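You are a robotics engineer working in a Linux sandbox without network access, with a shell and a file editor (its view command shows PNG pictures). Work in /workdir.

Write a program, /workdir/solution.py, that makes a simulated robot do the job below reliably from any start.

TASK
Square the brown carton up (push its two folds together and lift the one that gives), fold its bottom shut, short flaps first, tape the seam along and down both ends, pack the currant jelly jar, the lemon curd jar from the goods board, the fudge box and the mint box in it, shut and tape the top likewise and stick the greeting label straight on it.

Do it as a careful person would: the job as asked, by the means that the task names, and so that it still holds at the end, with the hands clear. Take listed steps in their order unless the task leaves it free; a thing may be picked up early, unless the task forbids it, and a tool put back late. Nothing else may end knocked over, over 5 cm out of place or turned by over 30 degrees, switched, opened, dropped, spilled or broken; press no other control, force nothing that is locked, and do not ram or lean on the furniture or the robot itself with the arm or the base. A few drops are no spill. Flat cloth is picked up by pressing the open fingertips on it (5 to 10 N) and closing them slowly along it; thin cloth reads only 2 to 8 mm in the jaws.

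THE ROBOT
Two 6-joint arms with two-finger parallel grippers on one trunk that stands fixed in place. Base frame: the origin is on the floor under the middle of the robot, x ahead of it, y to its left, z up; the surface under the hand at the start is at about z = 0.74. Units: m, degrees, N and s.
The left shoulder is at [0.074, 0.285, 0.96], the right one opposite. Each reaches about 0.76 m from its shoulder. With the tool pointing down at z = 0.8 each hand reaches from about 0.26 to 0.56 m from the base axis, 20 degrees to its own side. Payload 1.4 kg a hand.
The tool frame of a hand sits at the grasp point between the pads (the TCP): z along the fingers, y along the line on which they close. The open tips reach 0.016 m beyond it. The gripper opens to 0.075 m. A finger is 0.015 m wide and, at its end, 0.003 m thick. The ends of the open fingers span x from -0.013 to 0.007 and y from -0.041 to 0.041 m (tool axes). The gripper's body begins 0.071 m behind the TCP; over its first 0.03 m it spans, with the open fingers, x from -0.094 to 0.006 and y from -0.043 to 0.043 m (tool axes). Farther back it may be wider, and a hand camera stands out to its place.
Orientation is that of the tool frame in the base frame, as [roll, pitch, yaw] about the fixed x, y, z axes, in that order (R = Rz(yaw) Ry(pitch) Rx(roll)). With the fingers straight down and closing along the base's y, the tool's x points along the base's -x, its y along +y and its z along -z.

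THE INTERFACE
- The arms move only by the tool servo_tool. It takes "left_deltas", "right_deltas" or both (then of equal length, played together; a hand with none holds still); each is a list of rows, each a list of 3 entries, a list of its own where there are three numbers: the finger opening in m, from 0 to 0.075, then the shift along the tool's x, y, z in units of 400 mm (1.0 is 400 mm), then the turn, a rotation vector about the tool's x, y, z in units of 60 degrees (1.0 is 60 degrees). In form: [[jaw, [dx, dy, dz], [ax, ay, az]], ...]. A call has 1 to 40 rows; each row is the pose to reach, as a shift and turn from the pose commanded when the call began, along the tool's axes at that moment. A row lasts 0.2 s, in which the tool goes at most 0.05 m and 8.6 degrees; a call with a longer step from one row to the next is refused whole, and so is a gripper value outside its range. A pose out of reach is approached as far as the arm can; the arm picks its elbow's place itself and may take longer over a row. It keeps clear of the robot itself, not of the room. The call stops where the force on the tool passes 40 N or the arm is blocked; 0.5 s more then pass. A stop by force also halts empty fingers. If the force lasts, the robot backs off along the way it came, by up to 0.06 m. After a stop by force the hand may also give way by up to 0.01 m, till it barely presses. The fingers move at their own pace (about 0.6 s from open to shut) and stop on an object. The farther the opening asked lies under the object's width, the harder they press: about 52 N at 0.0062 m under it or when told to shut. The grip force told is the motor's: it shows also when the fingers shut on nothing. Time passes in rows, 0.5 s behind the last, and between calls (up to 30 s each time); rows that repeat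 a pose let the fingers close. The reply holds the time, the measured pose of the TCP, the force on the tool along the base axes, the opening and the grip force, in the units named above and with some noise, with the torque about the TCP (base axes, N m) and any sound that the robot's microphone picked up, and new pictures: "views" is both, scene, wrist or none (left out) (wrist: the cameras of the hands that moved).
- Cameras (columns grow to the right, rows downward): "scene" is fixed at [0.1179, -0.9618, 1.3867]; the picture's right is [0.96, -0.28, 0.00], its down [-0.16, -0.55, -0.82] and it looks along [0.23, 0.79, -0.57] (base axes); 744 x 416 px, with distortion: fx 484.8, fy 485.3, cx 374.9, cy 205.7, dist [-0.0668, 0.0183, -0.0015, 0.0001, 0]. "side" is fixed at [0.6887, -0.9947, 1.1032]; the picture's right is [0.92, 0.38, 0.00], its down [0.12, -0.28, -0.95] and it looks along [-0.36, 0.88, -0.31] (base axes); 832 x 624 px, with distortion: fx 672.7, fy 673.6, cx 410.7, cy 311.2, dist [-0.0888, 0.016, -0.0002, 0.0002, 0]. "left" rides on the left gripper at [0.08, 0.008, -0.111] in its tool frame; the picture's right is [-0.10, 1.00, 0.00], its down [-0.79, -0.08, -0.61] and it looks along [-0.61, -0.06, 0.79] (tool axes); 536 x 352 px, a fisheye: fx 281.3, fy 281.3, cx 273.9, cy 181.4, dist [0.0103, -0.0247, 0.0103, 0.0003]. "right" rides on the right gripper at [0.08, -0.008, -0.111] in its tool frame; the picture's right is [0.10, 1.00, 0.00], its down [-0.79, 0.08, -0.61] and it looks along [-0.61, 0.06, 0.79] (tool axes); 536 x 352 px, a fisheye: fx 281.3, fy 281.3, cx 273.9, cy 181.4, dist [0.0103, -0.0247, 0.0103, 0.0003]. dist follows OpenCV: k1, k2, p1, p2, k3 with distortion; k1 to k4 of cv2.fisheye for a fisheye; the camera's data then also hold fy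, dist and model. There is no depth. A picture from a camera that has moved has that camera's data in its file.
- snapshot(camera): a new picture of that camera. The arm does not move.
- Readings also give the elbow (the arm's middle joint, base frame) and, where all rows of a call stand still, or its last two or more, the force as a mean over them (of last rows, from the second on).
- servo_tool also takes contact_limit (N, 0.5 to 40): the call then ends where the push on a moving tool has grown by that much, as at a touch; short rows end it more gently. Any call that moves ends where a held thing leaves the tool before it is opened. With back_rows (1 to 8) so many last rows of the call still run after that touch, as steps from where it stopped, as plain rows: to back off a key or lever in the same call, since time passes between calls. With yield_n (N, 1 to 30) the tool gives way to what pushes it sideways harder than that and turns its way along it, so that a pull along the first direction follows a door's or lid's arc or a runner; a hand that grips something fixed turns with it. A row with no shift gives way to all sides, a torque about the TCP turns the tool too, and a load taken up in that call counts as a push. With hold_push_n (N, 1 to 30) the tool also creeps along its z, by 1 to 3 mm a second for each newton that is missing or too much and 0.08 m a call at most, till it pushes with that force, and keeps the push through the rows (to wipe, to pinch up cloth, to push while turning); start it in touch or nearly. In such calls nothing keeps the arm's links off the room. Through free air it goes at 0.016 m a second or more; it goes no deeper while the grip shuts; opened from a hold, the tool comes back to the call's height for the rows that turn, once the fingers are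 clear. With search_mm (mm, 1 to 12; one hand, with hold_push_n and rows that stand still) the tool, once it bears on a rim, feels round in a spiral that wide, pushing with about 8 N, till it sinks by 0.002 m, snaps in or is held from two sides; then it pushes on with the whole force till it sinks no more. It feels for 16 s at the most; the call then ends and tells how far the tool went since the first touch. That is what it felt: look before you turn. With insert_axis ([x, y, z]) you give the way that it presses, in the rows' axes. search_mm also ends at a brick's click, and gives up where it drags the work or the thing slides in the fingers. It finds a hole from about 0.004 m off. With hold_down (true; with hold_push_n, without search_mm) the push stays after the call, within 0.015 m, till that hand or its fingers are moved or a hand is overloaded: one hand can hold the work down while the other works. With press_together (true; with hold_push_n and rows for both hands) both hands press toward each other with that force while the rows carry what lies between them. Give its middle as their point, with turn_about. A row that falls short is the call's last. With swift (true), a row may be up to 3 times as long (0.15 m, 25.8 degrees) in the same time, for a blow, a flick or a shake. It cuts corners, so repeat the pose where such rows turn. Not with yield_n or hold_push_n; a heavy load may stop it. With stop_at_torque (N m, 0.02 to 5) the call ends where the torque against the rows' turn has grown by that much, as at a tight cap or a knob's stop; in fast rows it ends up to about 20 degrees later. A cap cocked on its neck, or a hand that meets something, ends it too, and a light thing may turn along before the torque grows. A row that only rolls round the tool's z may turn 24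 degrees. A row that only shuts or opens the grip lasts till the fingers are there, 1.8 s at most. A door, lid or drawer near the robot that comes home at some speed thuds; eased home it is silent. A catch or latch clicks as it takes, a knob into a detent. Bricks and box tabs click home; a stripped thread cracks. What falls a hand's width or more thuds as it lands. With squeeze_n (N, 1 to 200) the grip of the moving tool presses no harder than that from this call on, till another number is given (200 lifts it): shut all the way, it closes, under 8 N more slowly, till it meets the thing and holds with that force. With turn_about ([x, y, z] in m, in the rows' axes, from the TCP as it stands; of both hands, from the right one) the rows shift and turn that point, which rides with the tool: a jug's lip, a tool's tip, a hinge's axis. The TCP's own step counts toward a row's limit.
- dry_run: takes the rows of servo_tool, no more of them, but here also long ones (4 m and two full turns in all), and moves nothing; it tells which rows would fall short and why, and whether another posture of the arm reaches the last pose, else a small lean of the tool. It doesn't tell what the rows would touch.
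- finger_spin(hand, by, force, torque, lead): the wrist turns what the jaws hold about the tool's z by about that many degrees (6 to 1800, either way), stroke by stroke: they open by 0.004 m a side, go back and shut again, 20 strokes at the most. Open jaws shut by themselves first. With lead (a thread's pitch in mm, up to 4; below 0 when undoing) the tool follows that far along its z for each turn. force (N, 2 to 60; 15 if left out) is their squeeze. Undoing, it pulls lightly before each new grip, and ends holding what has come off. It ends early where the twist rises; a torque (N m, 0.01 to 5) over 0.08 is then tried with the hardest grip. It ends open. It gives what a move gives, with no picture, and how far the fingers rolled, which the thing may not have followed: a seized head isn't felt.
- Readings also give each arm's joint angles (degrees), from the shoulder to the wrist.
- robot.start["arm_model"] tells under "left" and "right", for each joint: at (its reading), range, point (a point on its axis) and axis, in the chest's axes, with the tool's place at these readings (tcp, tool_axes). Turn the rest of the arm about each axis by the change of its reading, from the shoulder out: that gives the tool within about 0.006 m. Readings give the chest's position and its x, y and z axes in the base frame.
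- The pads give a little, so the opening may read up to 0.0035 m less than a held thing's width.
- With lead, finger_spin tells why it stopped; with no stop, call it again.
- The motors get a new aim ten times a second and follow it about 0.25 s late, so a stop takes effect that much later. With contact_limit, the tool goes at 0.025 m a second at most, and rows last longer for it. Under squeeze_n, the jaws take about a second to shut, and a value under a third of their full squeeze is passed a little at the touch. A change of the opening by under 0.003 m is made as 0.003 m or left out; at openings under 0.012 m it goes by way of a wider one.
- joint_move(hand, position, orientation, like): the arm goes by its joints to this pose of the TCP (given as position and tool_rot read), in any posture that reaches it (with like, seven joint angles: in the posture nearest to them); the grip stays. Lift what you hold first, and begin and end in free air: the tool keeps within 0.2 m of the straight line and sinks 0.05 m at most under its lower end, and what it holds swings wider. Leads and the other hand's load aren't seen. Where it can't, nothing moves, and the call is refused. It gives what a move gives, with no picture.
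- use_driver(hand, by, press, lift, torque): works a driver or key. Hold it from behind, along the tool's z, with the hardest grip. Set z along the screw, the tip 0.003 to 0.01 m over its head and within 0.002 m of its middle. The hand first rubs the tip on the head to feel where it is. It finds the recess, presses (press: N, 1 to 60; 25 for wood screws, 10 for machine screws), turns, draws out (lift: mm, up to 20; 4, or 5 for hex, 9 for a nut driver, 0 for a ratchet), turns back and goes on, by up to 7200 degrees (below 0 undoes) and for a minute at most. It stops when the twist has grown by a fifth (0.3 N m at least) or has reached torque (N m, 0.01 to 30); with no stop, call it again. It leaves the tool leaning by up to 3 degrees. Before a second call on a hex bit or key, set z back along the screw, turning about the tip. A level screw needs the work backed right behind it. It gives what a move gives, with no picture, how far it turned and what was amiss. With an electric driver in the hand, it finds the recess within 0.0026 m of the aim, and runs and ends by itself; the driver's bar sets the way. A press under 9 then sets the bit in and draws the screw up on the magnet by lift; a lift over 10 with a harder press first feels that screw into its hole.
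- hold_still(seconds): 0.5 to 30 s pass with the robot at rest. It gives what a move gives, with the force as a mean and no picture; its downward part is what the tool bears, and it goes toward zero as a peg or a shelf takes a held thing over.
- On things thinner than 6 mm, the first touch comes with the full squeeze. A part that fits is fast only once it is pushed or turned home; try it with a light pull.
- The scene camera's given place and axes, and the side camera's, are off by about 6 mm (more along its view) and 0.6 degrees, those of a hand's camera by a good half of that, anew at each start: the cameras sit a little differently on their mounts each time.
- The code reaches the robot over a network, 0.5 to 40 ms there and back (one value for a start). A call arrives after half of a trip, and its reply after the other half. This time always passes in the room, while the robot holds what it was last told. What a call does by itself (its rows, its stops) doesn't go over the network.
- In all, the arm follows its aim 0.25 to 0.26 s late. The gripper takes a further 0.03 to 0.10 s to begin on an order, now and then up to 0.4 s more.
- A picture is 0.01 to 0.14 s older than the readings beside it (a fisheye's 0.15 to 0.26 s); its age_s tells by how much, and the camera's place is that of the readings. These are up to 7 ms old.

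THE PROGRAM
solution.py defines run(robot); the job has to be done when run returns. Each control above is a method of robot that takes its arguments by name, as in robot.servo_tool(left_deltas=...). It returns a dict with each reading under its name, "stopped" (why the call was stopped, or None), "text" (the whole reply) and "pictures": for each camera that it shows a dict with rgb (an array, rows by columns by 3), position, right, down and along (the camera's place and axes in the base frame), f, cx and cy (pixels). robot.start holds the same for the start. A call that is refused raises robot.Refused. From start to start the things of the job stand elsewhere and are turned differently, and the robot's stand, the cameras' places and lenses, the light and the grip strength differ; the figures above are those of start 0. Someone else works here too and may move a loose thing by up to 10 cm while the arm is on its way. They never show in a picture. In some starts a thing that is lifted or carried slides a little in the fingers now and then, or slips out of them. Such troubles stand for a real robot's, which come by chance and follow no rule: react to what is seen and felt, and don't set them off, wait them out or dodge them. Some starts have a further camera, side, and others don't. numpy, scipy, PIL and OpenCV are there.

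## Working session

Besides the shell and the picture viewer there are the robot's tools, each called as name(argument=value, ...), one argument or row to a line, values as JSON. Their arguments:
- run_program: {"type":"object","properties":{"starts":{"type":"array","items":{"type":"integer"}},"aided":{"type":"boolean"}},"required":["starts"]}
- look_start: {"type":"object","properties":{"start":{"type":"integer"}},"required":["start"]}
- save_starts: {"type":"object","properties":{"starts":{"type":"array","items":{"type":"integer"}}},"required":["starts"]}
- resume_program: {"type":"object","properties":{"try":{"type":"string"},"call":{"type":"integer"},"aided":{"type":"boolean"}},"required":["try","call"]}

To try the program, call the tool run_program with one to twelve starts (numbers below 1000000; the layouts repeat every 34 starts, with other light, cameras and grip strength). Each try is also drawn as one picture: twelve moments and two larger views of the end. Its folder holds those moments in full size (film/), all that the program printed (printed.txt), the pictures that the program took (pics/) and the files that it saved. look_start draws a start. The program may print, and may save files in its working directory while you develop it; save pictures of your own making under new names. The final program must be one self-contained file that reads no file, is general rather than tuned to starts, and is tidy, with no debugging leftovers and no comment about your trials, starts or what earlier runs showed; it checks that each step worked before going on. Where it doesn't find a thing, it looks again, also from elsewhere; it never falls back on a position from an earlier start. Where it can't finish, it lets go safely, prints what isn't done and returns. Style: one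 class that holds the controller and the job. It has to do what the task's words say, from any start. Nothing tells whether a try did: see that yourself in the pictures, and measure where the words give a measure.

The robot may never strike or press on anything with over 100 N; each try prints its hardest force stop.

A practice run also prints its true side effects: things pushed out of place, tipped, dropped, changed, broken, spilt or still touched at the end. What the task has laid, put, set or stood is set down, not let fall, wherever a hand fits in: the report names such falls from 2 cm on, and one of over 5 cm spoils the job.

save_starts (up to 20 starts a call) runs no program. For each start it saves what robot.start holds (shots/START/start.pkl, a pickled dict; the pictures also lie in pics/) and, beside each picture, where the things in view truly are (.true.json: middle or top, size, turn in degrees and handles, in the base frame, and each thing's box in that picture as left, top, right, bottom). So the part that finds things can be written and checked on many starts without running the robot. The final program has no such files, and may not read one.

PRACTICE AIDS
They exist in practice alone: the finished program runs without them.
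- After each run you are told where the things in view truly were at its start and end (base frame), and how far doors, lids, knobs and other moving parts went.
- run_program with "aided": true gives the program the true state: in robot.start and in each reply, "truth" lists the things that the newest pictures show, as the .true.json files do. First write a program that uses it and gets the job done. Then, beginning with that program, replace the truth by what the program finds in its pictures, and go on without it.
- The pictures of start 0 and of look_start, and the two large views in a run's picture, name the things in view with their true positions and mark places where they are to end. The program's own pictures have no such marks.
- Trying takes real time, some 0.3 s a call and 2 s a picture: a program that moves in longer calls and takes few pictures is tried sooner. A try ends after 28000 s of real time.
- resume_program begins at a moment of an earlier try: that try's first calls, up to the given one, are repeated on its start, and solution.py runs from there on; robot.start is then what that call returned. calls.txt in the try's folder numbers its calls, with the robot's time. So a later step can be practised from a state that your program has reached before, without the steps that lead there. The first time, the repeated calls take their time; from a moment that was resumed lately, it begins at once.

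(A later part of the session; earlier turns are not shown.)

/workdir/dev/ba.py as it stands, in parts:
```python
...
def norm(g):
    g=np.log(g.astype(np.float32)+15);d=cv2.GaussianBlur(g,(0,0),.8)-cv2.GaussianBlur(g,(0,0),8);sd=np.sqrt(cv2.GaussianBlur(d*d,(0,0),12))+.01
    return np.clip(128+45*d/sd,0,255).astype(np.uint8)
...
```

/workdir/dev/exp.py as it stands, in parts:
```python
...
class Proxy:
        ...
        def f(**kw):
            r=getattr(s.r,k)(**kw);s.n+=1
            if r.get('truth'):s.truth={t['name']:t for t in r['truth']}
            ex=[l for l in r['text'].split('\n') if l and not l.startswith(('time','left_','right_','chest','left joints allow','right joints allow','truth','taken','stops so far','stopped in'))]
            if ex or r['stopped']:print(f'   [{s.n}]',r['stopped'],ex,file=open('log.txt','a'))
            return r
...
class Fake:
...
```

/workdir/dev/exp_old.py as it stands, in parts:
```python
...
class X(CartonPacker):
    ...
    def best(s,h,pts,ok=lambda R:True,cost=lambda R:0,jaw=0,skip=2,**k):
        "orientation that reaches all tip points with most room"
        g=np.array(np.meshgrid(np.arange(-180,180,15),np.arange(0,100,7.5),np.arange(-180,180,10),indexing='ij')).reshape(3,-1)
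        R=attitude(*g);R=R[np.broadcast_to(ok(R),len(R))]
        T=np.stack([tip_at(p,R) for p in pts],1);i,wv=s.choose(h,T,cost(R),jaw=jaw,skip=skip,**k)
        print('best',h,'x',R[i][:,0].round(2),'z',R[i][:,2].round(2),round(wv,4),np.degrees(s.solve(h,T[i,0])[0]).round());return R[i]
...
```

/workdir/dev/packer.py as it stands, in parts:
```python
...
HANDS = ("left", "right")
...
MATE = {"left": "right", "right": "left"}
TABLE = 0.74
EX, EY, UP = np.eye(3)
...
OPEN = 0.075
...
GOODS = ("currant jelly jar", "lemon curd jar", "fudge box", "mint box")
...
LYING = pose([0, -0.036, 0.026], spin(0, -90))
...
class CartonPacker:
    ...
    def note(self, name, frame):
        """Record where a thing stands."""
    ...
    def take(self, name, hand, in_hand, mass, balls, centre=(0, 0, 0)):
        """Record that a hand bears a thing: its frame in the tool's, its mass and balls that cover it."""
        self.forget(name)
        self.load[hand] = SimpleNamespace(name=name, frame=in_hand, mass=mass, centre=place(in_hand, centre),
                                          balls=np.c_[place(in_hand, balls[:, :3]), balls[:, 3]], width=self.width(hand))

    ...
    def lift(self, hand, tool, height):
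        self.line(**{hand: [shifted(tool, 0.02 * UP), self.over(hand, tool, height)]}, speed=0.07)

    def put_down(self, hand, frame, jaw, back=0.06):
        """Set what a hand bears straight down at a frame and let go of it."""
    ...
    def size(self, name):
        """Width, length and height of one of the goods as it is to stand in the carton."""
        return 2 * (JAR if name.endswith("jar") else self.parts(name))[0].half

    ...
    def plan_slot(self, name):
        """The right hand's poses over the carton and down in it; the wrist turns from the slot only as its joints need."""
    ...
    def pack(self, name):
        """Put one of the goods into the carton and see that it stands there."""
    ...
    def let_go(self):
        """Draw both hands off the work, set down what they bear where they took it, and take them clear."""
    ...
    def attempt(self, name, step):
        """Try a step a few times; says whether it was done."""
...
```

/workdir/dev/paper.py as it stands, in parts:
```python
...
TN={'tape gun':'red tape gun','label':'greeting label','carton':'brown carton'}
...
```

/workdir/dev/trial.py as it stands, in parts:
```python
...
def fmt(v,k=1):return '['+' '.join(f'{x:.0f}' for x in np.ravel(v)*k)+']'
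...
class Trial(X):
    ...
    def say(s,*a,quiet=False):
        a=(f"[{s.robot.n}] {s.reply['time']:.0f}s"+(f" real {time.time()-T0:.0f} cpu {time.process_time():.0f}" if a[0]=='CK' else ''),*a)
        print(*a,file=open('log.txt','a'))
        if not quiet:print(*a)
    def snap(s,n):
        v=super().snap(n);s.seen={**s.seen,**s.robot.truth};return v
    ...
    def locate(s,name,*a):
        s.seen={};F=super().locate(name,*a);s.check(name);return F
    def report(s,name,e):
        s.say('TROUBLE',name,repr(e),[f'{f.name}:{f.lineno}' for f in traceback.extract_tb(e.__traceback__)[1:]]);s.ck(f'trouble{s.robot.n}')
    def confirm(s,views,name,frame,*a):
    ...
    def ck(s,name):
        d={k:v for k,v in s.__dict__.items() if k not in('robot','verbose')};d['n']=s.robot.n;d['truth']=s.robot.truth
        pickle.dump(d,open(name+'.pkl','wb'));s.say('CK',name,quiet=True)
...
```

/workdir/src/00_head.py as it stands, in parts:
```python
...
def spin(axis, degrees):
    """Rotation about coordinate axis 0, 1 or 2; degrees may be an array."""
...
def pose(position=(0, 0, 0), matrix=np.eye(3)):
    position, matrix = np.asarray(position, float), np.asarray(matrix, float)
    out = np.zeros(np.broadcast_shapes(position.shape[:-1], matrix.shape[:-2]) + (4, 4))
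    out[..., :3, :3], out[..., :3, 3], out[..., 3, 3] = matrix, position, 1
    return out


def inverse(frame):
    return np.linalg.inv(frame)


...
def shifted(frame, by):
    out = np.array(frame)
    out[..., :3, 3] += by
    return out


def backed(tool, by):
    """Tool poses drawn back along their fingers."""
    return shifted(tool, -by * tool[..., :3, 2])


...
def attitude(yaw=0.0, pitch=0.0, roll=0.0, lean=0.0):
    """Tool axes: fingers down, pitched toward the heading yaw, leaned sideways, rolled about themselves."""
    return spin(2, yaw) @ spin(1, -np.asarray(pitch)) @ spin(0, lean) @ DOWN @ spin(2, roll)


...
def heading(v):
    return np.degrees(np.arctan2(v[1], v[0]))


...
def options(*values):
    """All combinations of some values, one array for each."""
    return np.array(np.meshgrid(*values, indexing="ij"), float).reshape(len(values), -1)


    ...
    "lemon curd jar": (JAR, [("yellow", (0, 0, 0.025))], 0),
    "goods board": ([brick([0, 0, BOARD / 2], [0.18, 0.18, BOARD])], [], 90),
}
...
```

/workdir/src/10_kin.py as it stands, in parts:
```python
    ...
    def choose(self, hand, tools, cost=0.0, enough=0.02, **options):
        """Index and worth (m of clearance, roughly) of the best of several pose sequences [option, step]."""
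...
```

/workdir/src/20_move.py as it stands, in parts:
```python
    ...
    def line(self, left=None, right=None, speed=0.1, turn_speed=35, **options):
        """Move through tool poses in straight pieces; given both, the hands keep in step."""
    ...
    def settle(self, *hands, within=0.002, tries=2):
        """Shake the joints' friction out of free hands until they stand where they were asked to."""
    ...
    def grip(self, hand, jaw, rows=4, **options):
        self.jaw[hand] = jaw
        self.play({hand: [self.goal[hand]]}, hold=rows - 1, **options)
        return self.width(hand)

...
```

```bash
cd /workdir && cat src/76_tape.py
```

```text
    # ------------------------------------------------------------------ taping

    @staticmethod
    def gun_grips(taping):
        """Tool poses in the gun's frame, the best first: those for taping, or all that reach it where it lies."""
        pitch, roll = np.transpose([(12, 180), (5, 180), (19, 180)] if taping else
                                   [(35, 0), (25, 0), (45, 0), (12, 180), (15, 0), (25, 180), (0, 180), (5, 0), (-15, 180)])
        return pose([-0.087, -0.024, 0.029], attitude(0, pitch, roll))

    def plan_gun(self, frames, taping):
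        """The right hand's best grip on the gun at each of some frames; at the first it may lean, and the gun turns with it."""
        grips = self.gun_grips(taping)
        rank, lean = options(range(len(grips)), [0] if taping else [0, -14, 14, -28, 28])
        grips = grips[rank.astype(int)]
        leaning = pose(grips[:, :3, 3], spin(0, lean) @ grips[:, :3, :3])
        tools = np.stack([frames[0] @ leaning] + [frame @ grips for frame in frames[1:]], 1)
        tools = np.concatenate([tools, backed(tools, 0.06)], 1)
        best, worth = self.choose("right", tools, 0.001 * rank + 0.002 * np.abs(lean), 0.012, jaw=0.05, skip=FINGERTIPS,
                                  ignore=["tape gun"], other=False)
        return SimpleNamespace(hand="right", grip=leaning[best], held=grips[best], worth=worth)

    def parking_place(self):
        """A place near the gun's own where it can be taken in the grip for taping."""
        home = self.at["tape gun"]
        x, y, turn = options(np.arange(max(self.edge + 0.1, 0.32), 0.53, 0.02), home[1, 3] + np.arange(-0.1, 0.07, 0.02),
                             np.arange(65, 116, 10))
        frames = pose(np.c_[x, y, 0 * x + TABLE], spin(2, turn + np.degrees(np.arctan2(y + 0.3, x - 0.06))))
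        points = place(frames, GUN_BALLS[:, :3])
        cartons = [block(frame, [0.22, 0.16, 0.3]) for frame in (self.at["carton"], self.work_places("top")[0][0])]
        room = np.min([self.room(points, ("tape gun",)) - 0.05] + [self.distance(points, box).min(-1) - 0.14 for box in cartons], 0)
        here, there = (self.solve("right", at @ self.gun_grips(False))[1] for at in (home, frames[:, None]))
        ease = np.minimum(np.minimum(here, there).max(1), self.solve("right", frames[:, None] @ self.gun_grips(True))[1].max(1))
        return frames[np.argmax(np.minimum(ease, 15) * 0.005 + np.minimum(room, 0) - 0.1 * np.abs(y - home[1, 3]))]

    def take_gun(self, taping, also=()):
        """Pick the tape gun up by its handle, in a grip that serves at other frames too."""
        for attempt in range(3):
            plan = self.reach_for("tape gun", lambda: self.plan_gun([self.at["tape gun"], *also], taping), 0.05, 0.06)
            tool = self.at["tape gun"] @ plan.grip
            if self.grasp("right", tool, 0.022, 200, 0.06):
                self.gun_home = self.at["tape gun"] if self.gun_home is None else self.gun_home
                self.hold_gun(inverse(plan.held))
                if taping:
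                    self.mark_gun()
                return self.lift("right", tool, 0.14 if taping else 0.04)
        raise Unfinished("the tape gun cannot be gripped")

    def hold_gun(self, in_hand):
        self.take("tape gun", "right", in_hand, 0.46, GUN_BALLS, (-0.01, -0.015, 0.029))

    def sight_gun(self):
        """A picture from the hand that holds the gun, and the frame in which the gun is taken to be."""
        view = self.snap("right")
        return view, view.frame @ inverse(self.mount["right"]) @ self.load["right"].frame

    def mark_gun(self):
        """Note the tape roll's edges as the hand sees them while the gun still lies flat."""
        view, frame = self.sight_gun()
        radius, angle = options(np.arange(0.03, 0.06, 0.0004), np.arange(90, 271, 3))
        axes = spin(2, angle)
        points = radius[:, None] * axes[..., 0] + 0.054 * UP
        seen, across = self.sighted(view, place(frame, points), axes[..., 1] @ frame[:3, :3].T, [])
        strong = self.support(view, place(frame, points[None, seen]), across)[0] > 0.7
        self.gun_marks = points[seen][strong], across[strong]

    def gauge_gun(self):
        """See from those edges how far the gun has slid and turned between the fingers."""
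        (view, frame), (points, across), in_hand = self.sight_gun(), self.gun_marks, self.load["right"].frame
        slide, aside, turn = options(0.0007 * np.arange(-4, 16), 0.0005 * np.arange(-2, 3), np.arange(-12, 13))
        pivot = inverse(in_hand)[:3, 3]
        moves = pose(pivot + np.c_[slide, aside, 0 * slide], spin(1, turn)) @ pose(-pivot)
        fits = self.support(view, place(frame @ moves, points), across).mean(1)
        if fits.max() > SURE:
            self.hold_gun(in_hand @ moves[np.argmax(fits - 0.01 * np.abs(turn) - 10 * np.abs(slide))])
        self.bearing["right"] = place(self.load["right"].frame, ROLLER)

    def over(self, hand, tool, height):
        """The pose straight over another that is as near to a height as the arm allows."""
        heights = np.linspace(height, 0.03, 6)
        tools = pose(tool[:3, 3] + np.outer(heights, UP), tool[:3, :3])
        return tools[self.choose(hand, tools[:, None], -0.1 * heights, 0.01, other=False)[0]]

    def lift(self, hand, tool, height):
        self.line(**{hand: [shifted(tool, 0.02 * UP), self.over(hand, tool, height)]}, speed=0.07)

    def put_down(self, hand, frame, jaw, back=0.06):
        """Set what a hand bears straight down at a frame and let go of it."""
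        load = self.load[hand]
        tool = frame @ inverse(load.frame)
        self.make_way(hand, tool)
        self.go(hand, self.over(hand, tool, np.clip((self.aimed(hand) - tool)[2, 3], 0.03, 0.14)), speed=0.15)
        self.line(**{hand: shifted(tool, 0.03 * UP)}, speed=0.08)
        self.settle(hand, within=0.004, tries=1)
        self.line(**{hand: shifted(tool, 0.002 * UP)}, speed=0.025)
        self.load[hand] = None
        self.line(**{hand: tool}, hold=2, push={hand: -UP})
        self.leave(hand, jaw, backed(tool, back))
        self.note(load.name, frame)

    def move_gun(self, frame):
        self.take_gun(False, [frame])
        self.put_down("right", frame, 0.05)

    def rolling_gun(self, seam, stops):
        """Tool poses that have the roller's axis at places (along, up) of the seam's frame, the gun leaning onward."""
        along, up, lean = np.transpose(stops)
        axes = spin(1, lean) @ aim(EY, -UP)
        return seam @ pose(np.stack([along, 0 * along, up], -1), axes) @ pose(-ROLLER) @ inverse(self.load["right"].frame)

    def plan_shutting(self, seam, other):
        """Where the left hand's open fingertips press both long flaps down, out of the gun's way."""
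        along, pitch, turn = options([0.04, 0.055, 0.07], np.arange(20, 56, 5), [-15, 0, 15])
        tools = seam @ tip_at(np.outer(along, EX), attitude(180 + turn, pitch))
        cost = 0.1 * np.abs(along - 0.05) + 0.0001 * (np.abs(pitch - 38) + 2 * np.abs(turn))
        best, worth = self.choose("left", np.stack([shifted(tools, z * UP) for z in (0.08, 0)], 1), cost, 0.012, jaw=OPEN,
                                  ignore=("carton",) + self.packed, other=other)
        return SimpleNamespace(tool=tools[best], worth=worth)

    def plan_steadying(self, seam, stops):
        """Where a left fingertip, leaning enough to grip, holds the carton down: as near the seam as the gun allows."""
        along, across, yaw, roll = options(np.arange(0.03, 0.091, 0.015), np.arange(-0.056, 0, 0.012), np.arange(90, 161, 5), [90, -90])
        tools = seam @ tip_at(np.c_[along, across, 0 * along], attitude(yaw, 49, roll))
        balls = self.arm_balls("left", self.solve("left", tools)[0], 0, FINGERTIPS)
        gap = np.min([self.apart("left", *balls, other) for other in self.solve("right", self.rolling_gun(seam, stops))[0]], 0)
        aside = shifted(tools, np.outer(-0.058 - across, seam[:3, 1]) + 0.02 * UP)
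        cost = 0.04 * along - 0.3 * across - np.minimum(gap, 0.018) - 2 * np.minimum(gap, 0.006)
        best, worth = self.choose("left", np.stack([aside, tools], 1), cost, 0.012, jaw=0, skip=FINGERTIPS,
                                  ignore=("carton",) + self.packed, other=False)
        return SimpleNamespace(tool=tools[best], aside=aside[best], worth=min(worth, gap[best]))

    def steady(self, plan):
        self.line(left=shifted(plan.tool, 0.012 * UP), speed=0.08)
        self.line(left=plan.tool, speed=0.025)
        self.lean(left=-STEADYING * UP)

    def unsteady(self, plan):
        self.lean(left=0 * UP)
        self.line(left=[shifted(plan.tool, 0.015 * UP), plan.aside])

    def roll(self, seam, stops, speed=0.025, hold=0):
        """Move the gun through stops; says what was heard."""
        heard = len(self.sounds)
        if not self.line(right=self.rolling_gun(seam, stops), speed=speed, hold=hold):
            raise Unfinished("the tape gun was stopped")
        return self.sounds[heard:]

    def poise(self, seam, stop):
        """Make sure where the roller is, and bring it exactly to a stop nearby in free air."""
        self.gauge_gun()
        self.roll(seam, [stop], 0.04)
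        self.settle("right", within=0.003)

    def hover(self, seam, stop):
        self.go("right", self.rolling_gun(seam, [stop])[0])
        self.poise(seam, stop)

    def bear(self, seam, onward=0, down=0):
        """Press the roller on the carton while the left hand holds against it; with no force given, ease off."""
        force, weight = onward * seam[:3, 0], self.push["left"][2] * UP
        if not self.lean(left=weight - 0.85 * force * weight.any(), right=force - down * UP, rows=5):
            raise Unfinished("the hands were stopped at the carton")
        if (onward or down) and np.linalg.norm(self.miss("right")) > 0.016:
            self.bear(seam)
            raise Unfinished("the carton gives way under the roller")

    def stamp(self, seam, stop, onward, down):
        """Bring the roller up to the carton and press ever harder until the tape is heard to take; says whether it did."""
        heard = len(self.sounds)
        self.roll(seam, [stop], 0.02)
        for force in (4, 5.5, 7):
            self.bear(seam, force * onward, force * down)
            if "rip" in self.sounds[heard:]:
                return True
        self.bear(seam)
        return False

    def tape_along(self, seam, stops):
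        """Set the roller on the near end of the seam and roll it through stops; says what was heard on the way."""
        if not self.stamp(seam, (-SEAM_END, ROLLER_RADIUS, FIRST_LEAN), 0, 1):
            raise Unfinished("the tape does not take on the seam")
        self.bear(seam, 0.8, 7)
        heard = self.roll(seam, stops, hold=1)
        self.bear(seam)
        return heard

    def tape_wall(self, seam, onward, lean, depths):
        """Press the tape on an end wall at one depth after another: the seam's frame as felt, and the stretches laid."""
        stretches = 0
        for k, depth in enumerate(depths):
            if k:
                self.bear(seam)
            if any(self.stamp(seam, (-onward * END_WALL, depth + more * onward, lean), onward, 0) for more in (0, 0.004)):
                stretches += 1
                seam = shifted(seam, np.clip(self.miss("right") @ seam[:3, 0] - 0.002 * onward, -0.005, 0.005) * seam[:3, 0])
        return seam, stretches

    def tack(self, end):
        """Press the long flaps flat and fix them with a short strip, since tape takes only on a shut carton."""
        seam, r = self.seam(end), ROLLER_RADIUS
        stop = (0.0, r, FIRST_LEAN)
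        hold = self.plan_shutting(seam, self.solve("right", self.rolling_gun(seam, [stop]))[0][0]).tool
        self.go("left", shifted(hold, 0.08 * UP), OPEN)
        self.settle("left")
        self.line(left=shifted(hold, 0.02 * UP), speed=0.04, push={"left": -5 * UP})
        self.jaw["left"] = 0.026
        self.line(left=shifted(hold, 0.002 * UP), speed=0.02, hold=3, push={"left": -HOLDING * UP})
        if abs(self.miss("left")[2]) > 0.012:
            raise Unfinished("the flaps do not go down")
        self.bends.update({(end, side): 90.0 for side in HINGE})
        self.note("carton", self.at["carton"])
        self.hover(seam, (-SEAM_END, r + 0.022, FIRST_LEAN))
        heard = self.tape_along(seam, [stop])
        self.roll(seam, [(-0.02, r + 0.03, FIRST_LEAN), (-0.1, r + 0.09, FIRST_LEAN)], 0.1)
        self.line(left=shifted(hold, 0.012 * UP), speed=0.02, push={"left": 0 * UP})
        self.line(left=shifted(hold, 0.06 * UP))
        if heard.count("rip") < 2:
            raise Unfinished(f"the tape does not take on the {end}")
        self.tacked += (end,)

    def lay_tape(self, end):
        """Run the gun up one end wall, along the seam and down the other, and cut."""
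        seam, r, wall, first, last = self.seam(end), ROLLER_RADIUS, END_WALL, FIRST_LEAN, LAST_LEAN
        (high, _, deep), heard = TAIL, len(self.sounds)
        at_first = self.plan_steadying(seam, [(-wall, deep, first), (-wall, high, first)])
        at_last = self.plan_steadying(seam, [(wall + 0.012, high, last), (wall, deep, last), (wall, deep, 34)])
        self.hover(seam, (-wall - 0.022, deep, first))
        self.go("left", at_first.aside, 0)
        self.steady(at_first)
        seam, rising = self.tape_wall(seam, 1, first, TAIL[::-1])
        self.bear(seam)
        self.unsteady(at_first)
        self.go("left", at_last.aside)
        self.roll(seam, [(-wall - 0.006, high, first), (-wall - 0.002, r + 0.004, first), (-wall + 0.01, r + 0.012, first)], 0.04)
        self.poise(seam, (-SEAM_END, r + 0.012, first))
        self.tape_along(seam, [(-0.02, r, first + 5), (0.04, r, 35), (SEAM_END, r, last - 4)])
        self.roll(seam, [(SEAM_END + 0.005, r + 0.005, last), (wall + 0.012, r, last)], 0.04)
        self.steady(at_last)
        self.poise(seam, (wall + 0.012, high, last))
        seam, sinking = self.tape_wall(seam, -1, last, TAIL)
        laid = self.sounds[heard:]
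        for lean in (40, 34, 28, 22):
            if ("snap" in self.roll(seam, [(wall + 0.0003 * (42 - lean), deep, lean)], 0.02, 1)
                    or np.linalg.norm(self.miss("right")) > 0.012):
                break
        self.bear(seam)
        self.unsteady(at_last)
        self.roll(seam, [(wall + 0.025, deep, 35), (wall + 0.025, 0.04, 35)], 0.06)
        if min(rising, sinking) < 2 or "snap" in laid[laid.index("rip"):]:
            raise Unfinished(f"the tape on the {end} is not whole")
        self.strips += (end,)
        if min(rising, sinking) < len(TAIL) and self.strips.count(end) < 2:
            raise Unfinished(f"the tape on the {end} is short")
        self.taped += (end,)

    def tape(self, end):
        """Shut an end's folded flaps and tape them."""
        if end in self.taped:
            return
        if end not in self.tacked:
            self.fold(end)
        self.bring(end, 0.03, taping=True)
        self.rest("left")
        if self.gun_home is None or self.plan_gun([self.at["tape gun"]], True).worth < 0.002:
            self.move_gun(self.parking_place())
        self.take_gun(True)
        if end not in self.tacked:
            self.tack(end)
        self.lay_tape(end)
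        self.rest("left")
        self.gauge_gun()
        self.put_down("right", self.at["tape gun"], 0.05)
        self.inspect(self.at["carton"])

    def return_gun(self):
        """Put the tape gun back where it lay."""
        for attempt in range(3):
            self.move_gun(self.gun_home)
            off = inverse(self.gun_home) @ self.locate("tape gun", "right")
            if np.linalg.norm(off[:2, 3]) < 0.02 and abs(heading(off[:3, 0])) < 12:
                return
        raise Unfinished("the tape gun does not come to lie in its place")
```

```bash
cd /workdir && cat src/10_kin.py | sed -n 75,226p; cat dev/exp.py
```

```text
        if self.load[hand] is not None:
            forces.append((9.81 * self.load[hand].mass * UP, self.load[hand].centre))
        return sum(np.cross(turns, place(tool, point) - places) @ force for force, point in forces)

    def tool(self, hand):
        """True tool pose now."""
        return self.forward(hand, self.joints(hand))

    def aimed(self, hand):
        """The tool pose last asked for."""
        return self.forward(hand, self.goal[hand])

    def width(self, hand):
        return self.reply[hand + "_width"]

    # ------------------------------------------------------------------ clearance

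    @staticmethod
    def hand_balls(jaw):
        """Balls (x, y, z, radius in tool axes) that cover the gripper; the fingertips come first."""
        finger = [(0, 0.0015, 0.012, 0.003), (-0.004, 0.0015, 0.004, 0.004), (0.002, 0.002, -0.008, 0.004),
                  (-0.018, 0.002, -0.008, 0.004), (0, 0.003, -0.022, 0.006), (-0.015, 0.003, -0.022, 0.006),
                  (-0.031, 0.003, -0.022, 0.006)]
        finger += [(x, 0.009, -0.04, 0.009) for x in (-0.003, -0.025, -0.047)]
        finger += [(x, 0.019, -0.058, 0.01) for x in np.linspace(-0.004, -0.084, 5)]
        balls = [(x, s * (jaw / 2 + y), z, r) for x, y, z, r in finger for s in (-1, 1)]
        balls += [(x, y, -0.07, 0.012) for x in np.linspace(-0.006, -0.082, 4) for y in (-0.032, 0, 0.032)]
        balls += [(-0.085, 0, -0.097, 0.015)] + [(-0.044, 0, z, 0.031) for z in (-0.1, -0.13, -0.16)]
        balls += [(x, 0, -0.128, 0.009) for x in (0, 0.02, 0.04, 0.06)] + [(0.087, 0, -0.12, 0.02)]
        return np.array(balls)

    def arm_balls(self, hand, q, jaw=None, skip=0):
        """Centres and radii of balls that cover the hand, its load and the arm."""
        tool, places, turns = self.chain(hand, q)
        local = self.hand_balls(self.jaw[hand] if jaw is None else jaw)[skip:]
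        if self.load[hand] is not None:
            local = np.vstack([local, self.load[hand].balls])
        centres = place(tool, local[:, :3])
        shoulder, elbow, wrist, centre = (places[..., i, :] for i in range(1, 5))
        motor = -SIDE[hand] * turns[..., 4, :]
        arm = [(centre + 0.045 * motor, 0.036), (centre + 0.068 * motor, 0.035), (wrist, 0.045),
               ((wrist + centre) / 2, 0.035), (0.35 * shoulder + 0.65 * elbow, 0.04)]
        crook = elbow + 0.057 * (wrist - elbow) + 0.231 * np.cross(wrist - elbow, turns[..., 2, :])
        arm += [(elbow + across * turns[..., 2, :], 0.052) for across in (-0.015, 0.015)]
        arm += [(crook + (wrist - crook) * t, 0.042) for t in (0, 0.17, 0.34, 0.51, 0.68, 0.85)]
        return (np.concatenate([centres, np.stack([p for p, _ in arm], -2)], -2),
                np.r_[local[:, 3], [r for _, r in arm]])

    @staticmethod
    def distance(points, box):
        p = np.abs((points - box.frame[:3, 3]) @ box.frame[:3, :3]) - box.half
        flat = p[..., :2] + box.rounding
        flat = np.linalg.norm(np.maximum(flat, 0), axis=-1) + np.minimum(flat.max(-1), 0) - box.rounding
        return np.hypot(np.maximum(flat, 0), np.maximum(p[..., 2], 0)) + np.minimum(np.maximum(flat, p[..., 2]), 0)

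    def clearance(self, hand, q, jaw=None, skip=0, ignore=(), other=True, extra=()):
        """Least distance of an arm from the obstacles and the other arm; skip leaves out the first balls."""
        centres, radii = self.arm_balls(hand, q, jaw, skip)
        boxes = [box for name, box in self.obstacles.items() if not name.startswith(tuple(ignore))] + list(extra)
        gap = np.min([(self.distance(centres, box) - radii).min(-1) for box in boxes], 0)
        return gap if other is False else np.minimum(gap, self.apart(hand, centres, radii, other))

    def apart(self, hand, centres, radii, other=True):
        """Least distance of an arm's balls from the other arm, as it stands or at given joint angles."""
        theirs, sizes = self.arm_balls(MATE[hand], self.goal[MATE[hand]] if other is True else other, skip=FINGERTIPS)
        big, large = (radii > 0.009) | (radii < 0.0035), sizes > 0.009
        gaps = np.linalg.norm(centres[..., big, None, :] - theirs[..., None, large, :], axis=-1)
        return (gaps - radii[big, None] - sizes[large]).min((-1, -2)) - 0.01

    def fitting(self, tools, solids, jaw, skip=0):
        """Least distance of the gripper alone from some solids."""
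        balls = self.hand_balls(jaw)[skip:]
        centres = place(tools, balls[:, :3])
        return np.min([(self.distance(centres, solid) - balls[:, 3]).min(-1) for solid in solids], 0)

    def choose(self, hand, tools, cost=0.0, enough=0.02, **options):
        """Index and worth (m of clearance, roughly) of the best of several pose sequences [option, step]."""
        q, margin = self.solve(hand, tools)
        margin = margin.min(-1)
        jump = np.degrees(np.abs(np.diff(q, axis=1)).max((1, 2), initial=0))
        ease = np.minimum(margin - 10, 0) * 0.0012 - 0.2 * (margin < 1.5) - (jump > 120)
        cost, enough = np.broadcast_to(cost, ease.shape), np.broadcast_to(enough, ease.shape)
        hope = ease + enough - cost
        order = np.argsort(-hope)
        best, worth = order[0], -np.inf
        for start in range(0, min(len(order), 1200), 30):
            part = order[start:start + 30]
            if hope[part[0]] <= worth:
                break
            total = ease[part] - cost[part] + np.minimum(self.clearance(hand, q[part], **options).min(-1), enough[part])
            if total.max() > worth:
                best, worth = part[np.argmax(total)], total.max()
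        return best, worth + cost[best]

    def stance(self, hand, points, axes=STANCES, cost=0.0, enough=0.015, **options):
        """Of several attitudes, the one in which the shut fingertips best reach a row of points, and its worth."""
        tools = np.stack([tip_at(point, axes) for point in points], 1)
        best, worth = self.choose(hand, tools, cost, enough, **{"jaw": 0, "skip": FINGERTIPS, **options})
        return axes[best], worth

    def route(self, hand, target, **options):
        """Joint-space corners of a clear way from the present goal to the target joints."""
        ends = np.array([self.goal[hand], target])
        gaps, tips = self.clearance(hand, ends, **options), self.forward(hand, ends)[:, :3, 3]
        low = np.minimum(WORKING_RANGE[:, 0] + self.offset[hand] + [0.05, 0.05, 0.35, 0.05, 0.05, 0.05], ends.min(0))
        high = np.maximum(WORKING_RANGE[:, 1] + self.offset[hand] - 0.05, ends.max(0))
        rng = np.random.default_rng(0)

        def advance(a, b, room):
            """How far the straight way from a to b is clear; close to either end less room will do."""
            q = np.linspace(a, b, int(np.abs(b - a).max() / 0.04) + 2)
            away = np.linalg.norm(self.forward(hand, q)[:, None, :3, 3] - tips, axis=-1)
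            want = np.minimum(room, (gaps - 0.002 + 0.15 * away).min(1))
            blocked = np.flatnonzero(self.clearance(hand, q, **options) < want)
            return b if not len(blocked) else q[max(blocked[0] - 2, 0)]

        def backed_off(q, back, up):
            tool = self.forward(hand, q)
            moved, margin = self.solve(hand, shifted(tool, up * UP - back * tool[:3, 2]))
            return moved if margin > 1 else q

        def searched(room):
            steps = [(0, 0.04), (0.04, 0), (0.03, 0.08), (0.1, 0), (0.04, 0.15), (0.06, 0.24)]
            trees = [[[q]] + [[q, advance(q, backed_off(q, *step), room)] for step in steps] for q in ends]
            for first, last in sorted(itertools.product(*trees), key=lambda ways: len(ways[0]) + len(ways[1])):
                if advance(first[-1], last[-1], room) is last[-1]:
                    return first + last[::-1]
            for turn in range(400):
                wish = np.clip(ends[0] + (ends[1] - ends[0]) * rng.uniform(0, 1, 6) + rng.normal(0, 0.5, 6), low, high)
                for tree in trees[::1 if turn % 2 else -1]:
                    way = min(tree, key=lambda way: np.linalg.norm((way[-1] - wish) * [3, 3, 2, 1, 1, 0.6]))
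                    wish, aimed = advance(way[-1], wish, room), wish
                    tree.append(way + [wish])
                if wish is aimed:
                    return trees[0][-1] + trees[1][-1][-2::-1]
            return None

        def tightened(corners, room):
            corners = [q for a, b in zip(corners, corners[1:]) for q in np.linspace(a, b, 5)[:-1]] + corners[-1:]
            way = [corners.pop(0)]
            while corners:
                last = next(i for i, q in reversed(list(enumerate(corners))) if i == 0 or advance(way[-1], q, room) is q)
                way, corners = way + [corners[last]], corners[last + 1:]
            return way[::-1]

        for room in (0.025, 0.012):
            corners = searched(room)
            if corners:
                for turn in range(4):
                    corners = tightened(corners, room)
                return corners
        raise Unfinished(f"the {hand} arm has no clear way")
"development harness: logs calls, checkpoints state, prints truth"
import os,sys,pickle,subprocess
exec(open('/workdir/dev/build.py').read().replace('len(sys.argv)>1','False'))
from packer import *
np.set_printoptions(precision=4,suppress=True,linewidth=170)
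HZ=dict(front=.051,back=.051,left=.047,right=.047)
CACHE={}
class Proxy:
    def __init__(s,robot,n=0): s.r=robot;s.start=robot.start;s.Refused=getattr(robot,'Refused',Exception);s.n=n;s.truth={}
    def __getattr__(s,k):
        if k.startswith('__'):raise AttributeError(k)
        def f(**kw):
            r=getattr(s.r,k)(**kw);s.n+=1
            if r.get('truth'):s.truth={t['name']:t for t in r['truth']}
            ex=[l for l in r['text'].split('\n') if l and not l.startswith(('time','left_','right_','chest','left joints allow','right joints allow','truth','taken','stops so far','stopped in'))]
            if ex or r['stopped']:print(f'   [{s.n}]',r['stopped'],ex,file=open('log.txt','a'))
            return r
        return f
class Fake:
    def __init__(s,n): s.start=pickle.load(open(f'/workdir/shots/{n}/start.pkl','rb'))
class X(CartonPacker):
    def __init__(s,robot,ck=None):
        super().__init__(Proxy(robot))
        if ck:
            d=pickle.load(open('/workdir/runs/'+ck+'.pkl','rb'));s.robot.n=d.pop('n');s.robot.truth=d.pop('truth',{});s.__dict__.update(d)
            for o in s.obstacles.values():o.__dict__.setdefault('seamless',())
        else:
            s.robot.truth={t['name']:t for t in robot.start.get('truth',[])}
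    def ck(s,name):
        d={k:v for k,v in s.__dict__.items() if k not in('robot','box')};d['n']=s.robot.n;d['truth']=s.robot.truth
        pickle.dump(d,open(name+'.pkl','wb'));print('CK',name,'call',s.robot.n,'t',s.reply['time'])
    def rep(s,tag='',hs=HANDS):
        o=f"[{s.robot.n}] {s.reply['time']:.0f}s {tag}"
        for h in hs:
            T=s.tool(h);A=s.aimed(h);t=place(T,[0,0,TIP])
            o+=f" |{h[0]} tip{t.round(3)} e{((t-place(A,[0,0,TIP]))*1000).round(0)} r{np.degrees(rotvec(T[:3,:3]@A[:3,:3].T)).round(0)} F{np.round(s.reply[h+'_ft_force'])} w{s.width(h)*1000:.1f}"
        print(o.replace('. ',' ').replace('.]',']').replace('  ',' ').replace('  ',' '))
    def state(s,c='scene'):
        v=s.snap(c);o=''
        for n,t in sorted(s.robot.truth.items()):
            if n=='brown carton':o=f"C{t['centre']} yaw{t['yaw']} tilt{t['tilt']} "+o
            elif 'now' in t:o+=' '+''.join(w[0] if w!='back' else 'K' for w in n.split()[2:])+f"={t['now']:.0f}"
            elif 'gun' in n:o+=f" gun{t['centre']} {t['yaw']} {t['tilt']}"
        print('     ',o);return v
```

```bash
cd /workdir && cat > dev/e_tip.py <<'EOF'
import sys;sys.path.insert(0,'/workdir/dev')
from trial import *
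class E(Trial):
    cap=620
    def bring(s,*a,**k):pass
    def lower_in(s,name):
        s.say('WOULD PACK',name,s.size(name),'slot',round(s.plan_slot(name).worth,3) if False else '')
        s.put_down('right',s.at[name],OPEN);s.packed+=(name,)
    def inspect(s,*a,**k):s.rest(*HANDS)
    def tip(s,name,kind):
        jar=name.endswith('jar');best=None
        R={'jar':LYING,'end':pose([0,-.021,.035],spin(0,-90)),'side':pose([-.021,0,.025],spin(1,90))}[kind]
        x,y,yaw=options(np.arange(s.edge+.06,.55,.02),np.arange(-.3,.3,.02),np.arange(0,360,30))
        spots=np.c_[x,y,0*x+TABLE];room=s.room((spots+.03*UP)[:,None],(name,'carton'))
        room=np.minimum(room,s.room((spots+.004*UP)[:,None],(name,)))
        near=np.linalg.norm(spots-s.at[name][:3,3],axis=1);ok=room>.055
        order=np.argsort(near+9*~ok)[:600];spots=pose(spots[order],spin(2,yaw[order]))
        for hand in HANDS:
            for flip in (0,180):
              for own in (np.arange(0,360,30) if jar else (0,180)):
                g=pose([0,0,.045 if jar else .03],spin(2,90*(kind!='side'))@attitude(0,45*(1 if kind!='side' else -1),flip))
                t=s.at[name]@pose(matrix=spin(2,own))@g
                w=s.choose(hand,np.array([[backed(t,.06),t]]),0,.008,jaw=OPEN,ignore=[name,'goods board'],other=False)[1]
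                if w<0 or (best and best[0]>=w):continue
                for RR in (R,R@pose(matrix=spin(2,180))):
                    T=spots@RR@g
                    if T[0,2,2]>0:continue
                    k,w2=s.choose(hand,np.stack([backed(T,.06),T,shifted(T,.04*UP)],1),near[order]*.02,.008,jaw=OPEN,ignore=[name],other=False)
                    if best is None or min(w,w2)>best[0]:best=min(w,w2),hand,t,g,spots[k]@RR,spots[k]
        if best is None or best[0]<-.003:s.say('cannot tip',name,kind,best and best[0]);return False
        w,hand,t,g,F,spot=best;s.say('tip',name,kind,hand,round(w,3),fmt(spot[:2,3],1e3),round(heading(spot[:3,0])))
        s.rest(MATE[hand]);s.go(hand,backed(t,.06),OPEN);s.settle(hand);s.line(**{hand:t},speed=.05);s.say('w',s.grip(hand,0,squeeze_n=50))
        s.take(name,hand,inverse(g),.22 if jar else .07,np.array([(0,0,.025,.028)]),(0,0,.03));s.lift(hand,t,.06)
        s.put_down(hand,shifted(F,.003*UP),OPEN);s.note(name,shifted(spot,[.03,-.02,0]));s.fallen=name,hand;s.rest(hand)
        return True
    def one(s,name,kind):
        if not s.tip(name,kind):return
        V=[];snap=s.snap;s.snap=lambda n:V.append(snap(n)) or V[-1]
        try:s.locate(name,s.fallen[1],80)
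        finally:
            del s.snap
            for v in V:v.fields={}
            pickle.dump(dict(V=V,truth=s.seen),open(f'tip{s.robot.n}.pkl','wb'));s.ck(f'tipck{s.robot.n}')
        s.fallen=None;t=s.seen.get(TN.get(name,name));s.say('LOCATED',len(V),name,s.shapes[name][0][0].half*2,fmt(s.at[name][:3,3],1e3),round(heading(s.at[name][:3,0])),t and {k:t[k] for k in('centre','yaw','tilt') if k in t})
        s.pack(name);s.packed=();t=s.seen.get(TN.get(name,name));s.say('DONE',t and {k:t[k] for k in('centre','yaw','tilt') if k in t})
def go(robot):
    b=E(robot);me=int(os.getcwd().split('_start')[-1]);b.attempt('survey',b.look_around);b.ck('s0')
    for name,kind in {0:[(GOODS[0],'jar'),(GOODS[2],'end')],1:[(GOODS[1],'jar'),(GOODS[3],'side')],2:[(GOODS[2],'side'),(GOODS[1],'jar')],3:[(GOODS[3],'end'),(GOODS[0],'jar')]}[me%4]:
        try:b.one(name,kind)
        except Exception as e:
            b.say('FAILED',name,repr(e),[f'{f.name}:{f.lineno}' for f in traceback.extract_tb(e.__traceback__)[1:]]);b.ck(f'failed{b.robot.n}');b.fallen=None
            try:b.let_go()
            except Exception as e:b.say('no let go',repr(e));return
EOF
cat > tmp/t1.py <<'EOF'
import sys;sys.path.insert(0,'/workdir/dev')
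import os;os.chdir('/workdir/tmp')
from e_tip import *
class Stop(Exception):pass
class F(E):
    def rest(s,*a):raise Stop
for run in (36,39):
  for name,kind in [(GOODS[0],'jar'),(GOODS[2],'end'),(GOODS[3],'side')]:
    b=F(Fake(3),f'084_start{run}/s0');t=time.time()
    try:b.tip(name,kind)
    except Stop:pass
    print(time.time()-t)
EOF
OMP_NUM_THREADS=1 python3 tmp/t1.py; grep -n "def room" -A8 src/*.py
```

```text
[29] 37s tip currant jelly jar jar left 0.008 [502 200] 0
1.0421552658081055
[29] 37s tip fudge box end left 0.007 [402 140] 0
0.1667015552520752
[29] 37s cannot tip mint box side -0.0033847763108501207
0.253765344619751
[29] 36s tip currant jelly jar jar left 0.008 [319 0] 30
1.2892699241638184
[29] 36s tip fudge box end right 0.005 [299 40] -150
0.46701931953430176
[29] 36s cannot tip mint box side -0.0033847763108503432
0.35175395011901855
src/70_square.py:15:    def room(self, points, but=("carton",)):
src/70_square.py-16-        """Least distance of points [..., point] from the things on the table."""
src/70_square.py-17-        others = [box for name, box in self.obstacles.items() if not name.startswith(but + ("table",))]
src/70_square.py-18-        return np.min([self.distance(points, box).min(-1) for box in others], 0)
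src/70_square.py-19-
src/70_square.py-20-    def plan_squaring(self, frame):
src/70_square.py-21-        """The left fingertip pins the strip of the front flap that sticks out, the right one swings the fold up."""
src/70_square.py-22-        ground = self.ground(frame)
src/70_square.py-23-        along, lean, tilt, roll = options([0.12, 0.1, 0.08], [36, 41], np.arange(-49, 22, 7), [0, 180])
```

```bash
cd /workdir && sed -i 's/best\[0\]<-.003/best[0]<-.0045/' dev/e_tip.py && cat > solution.py <<'EOF'
import sys;sys.path.insert(0,'/workdir/dev')
from e_tip import *
def run(robot): go(robot)
EOF
```

```text
(no output)
```

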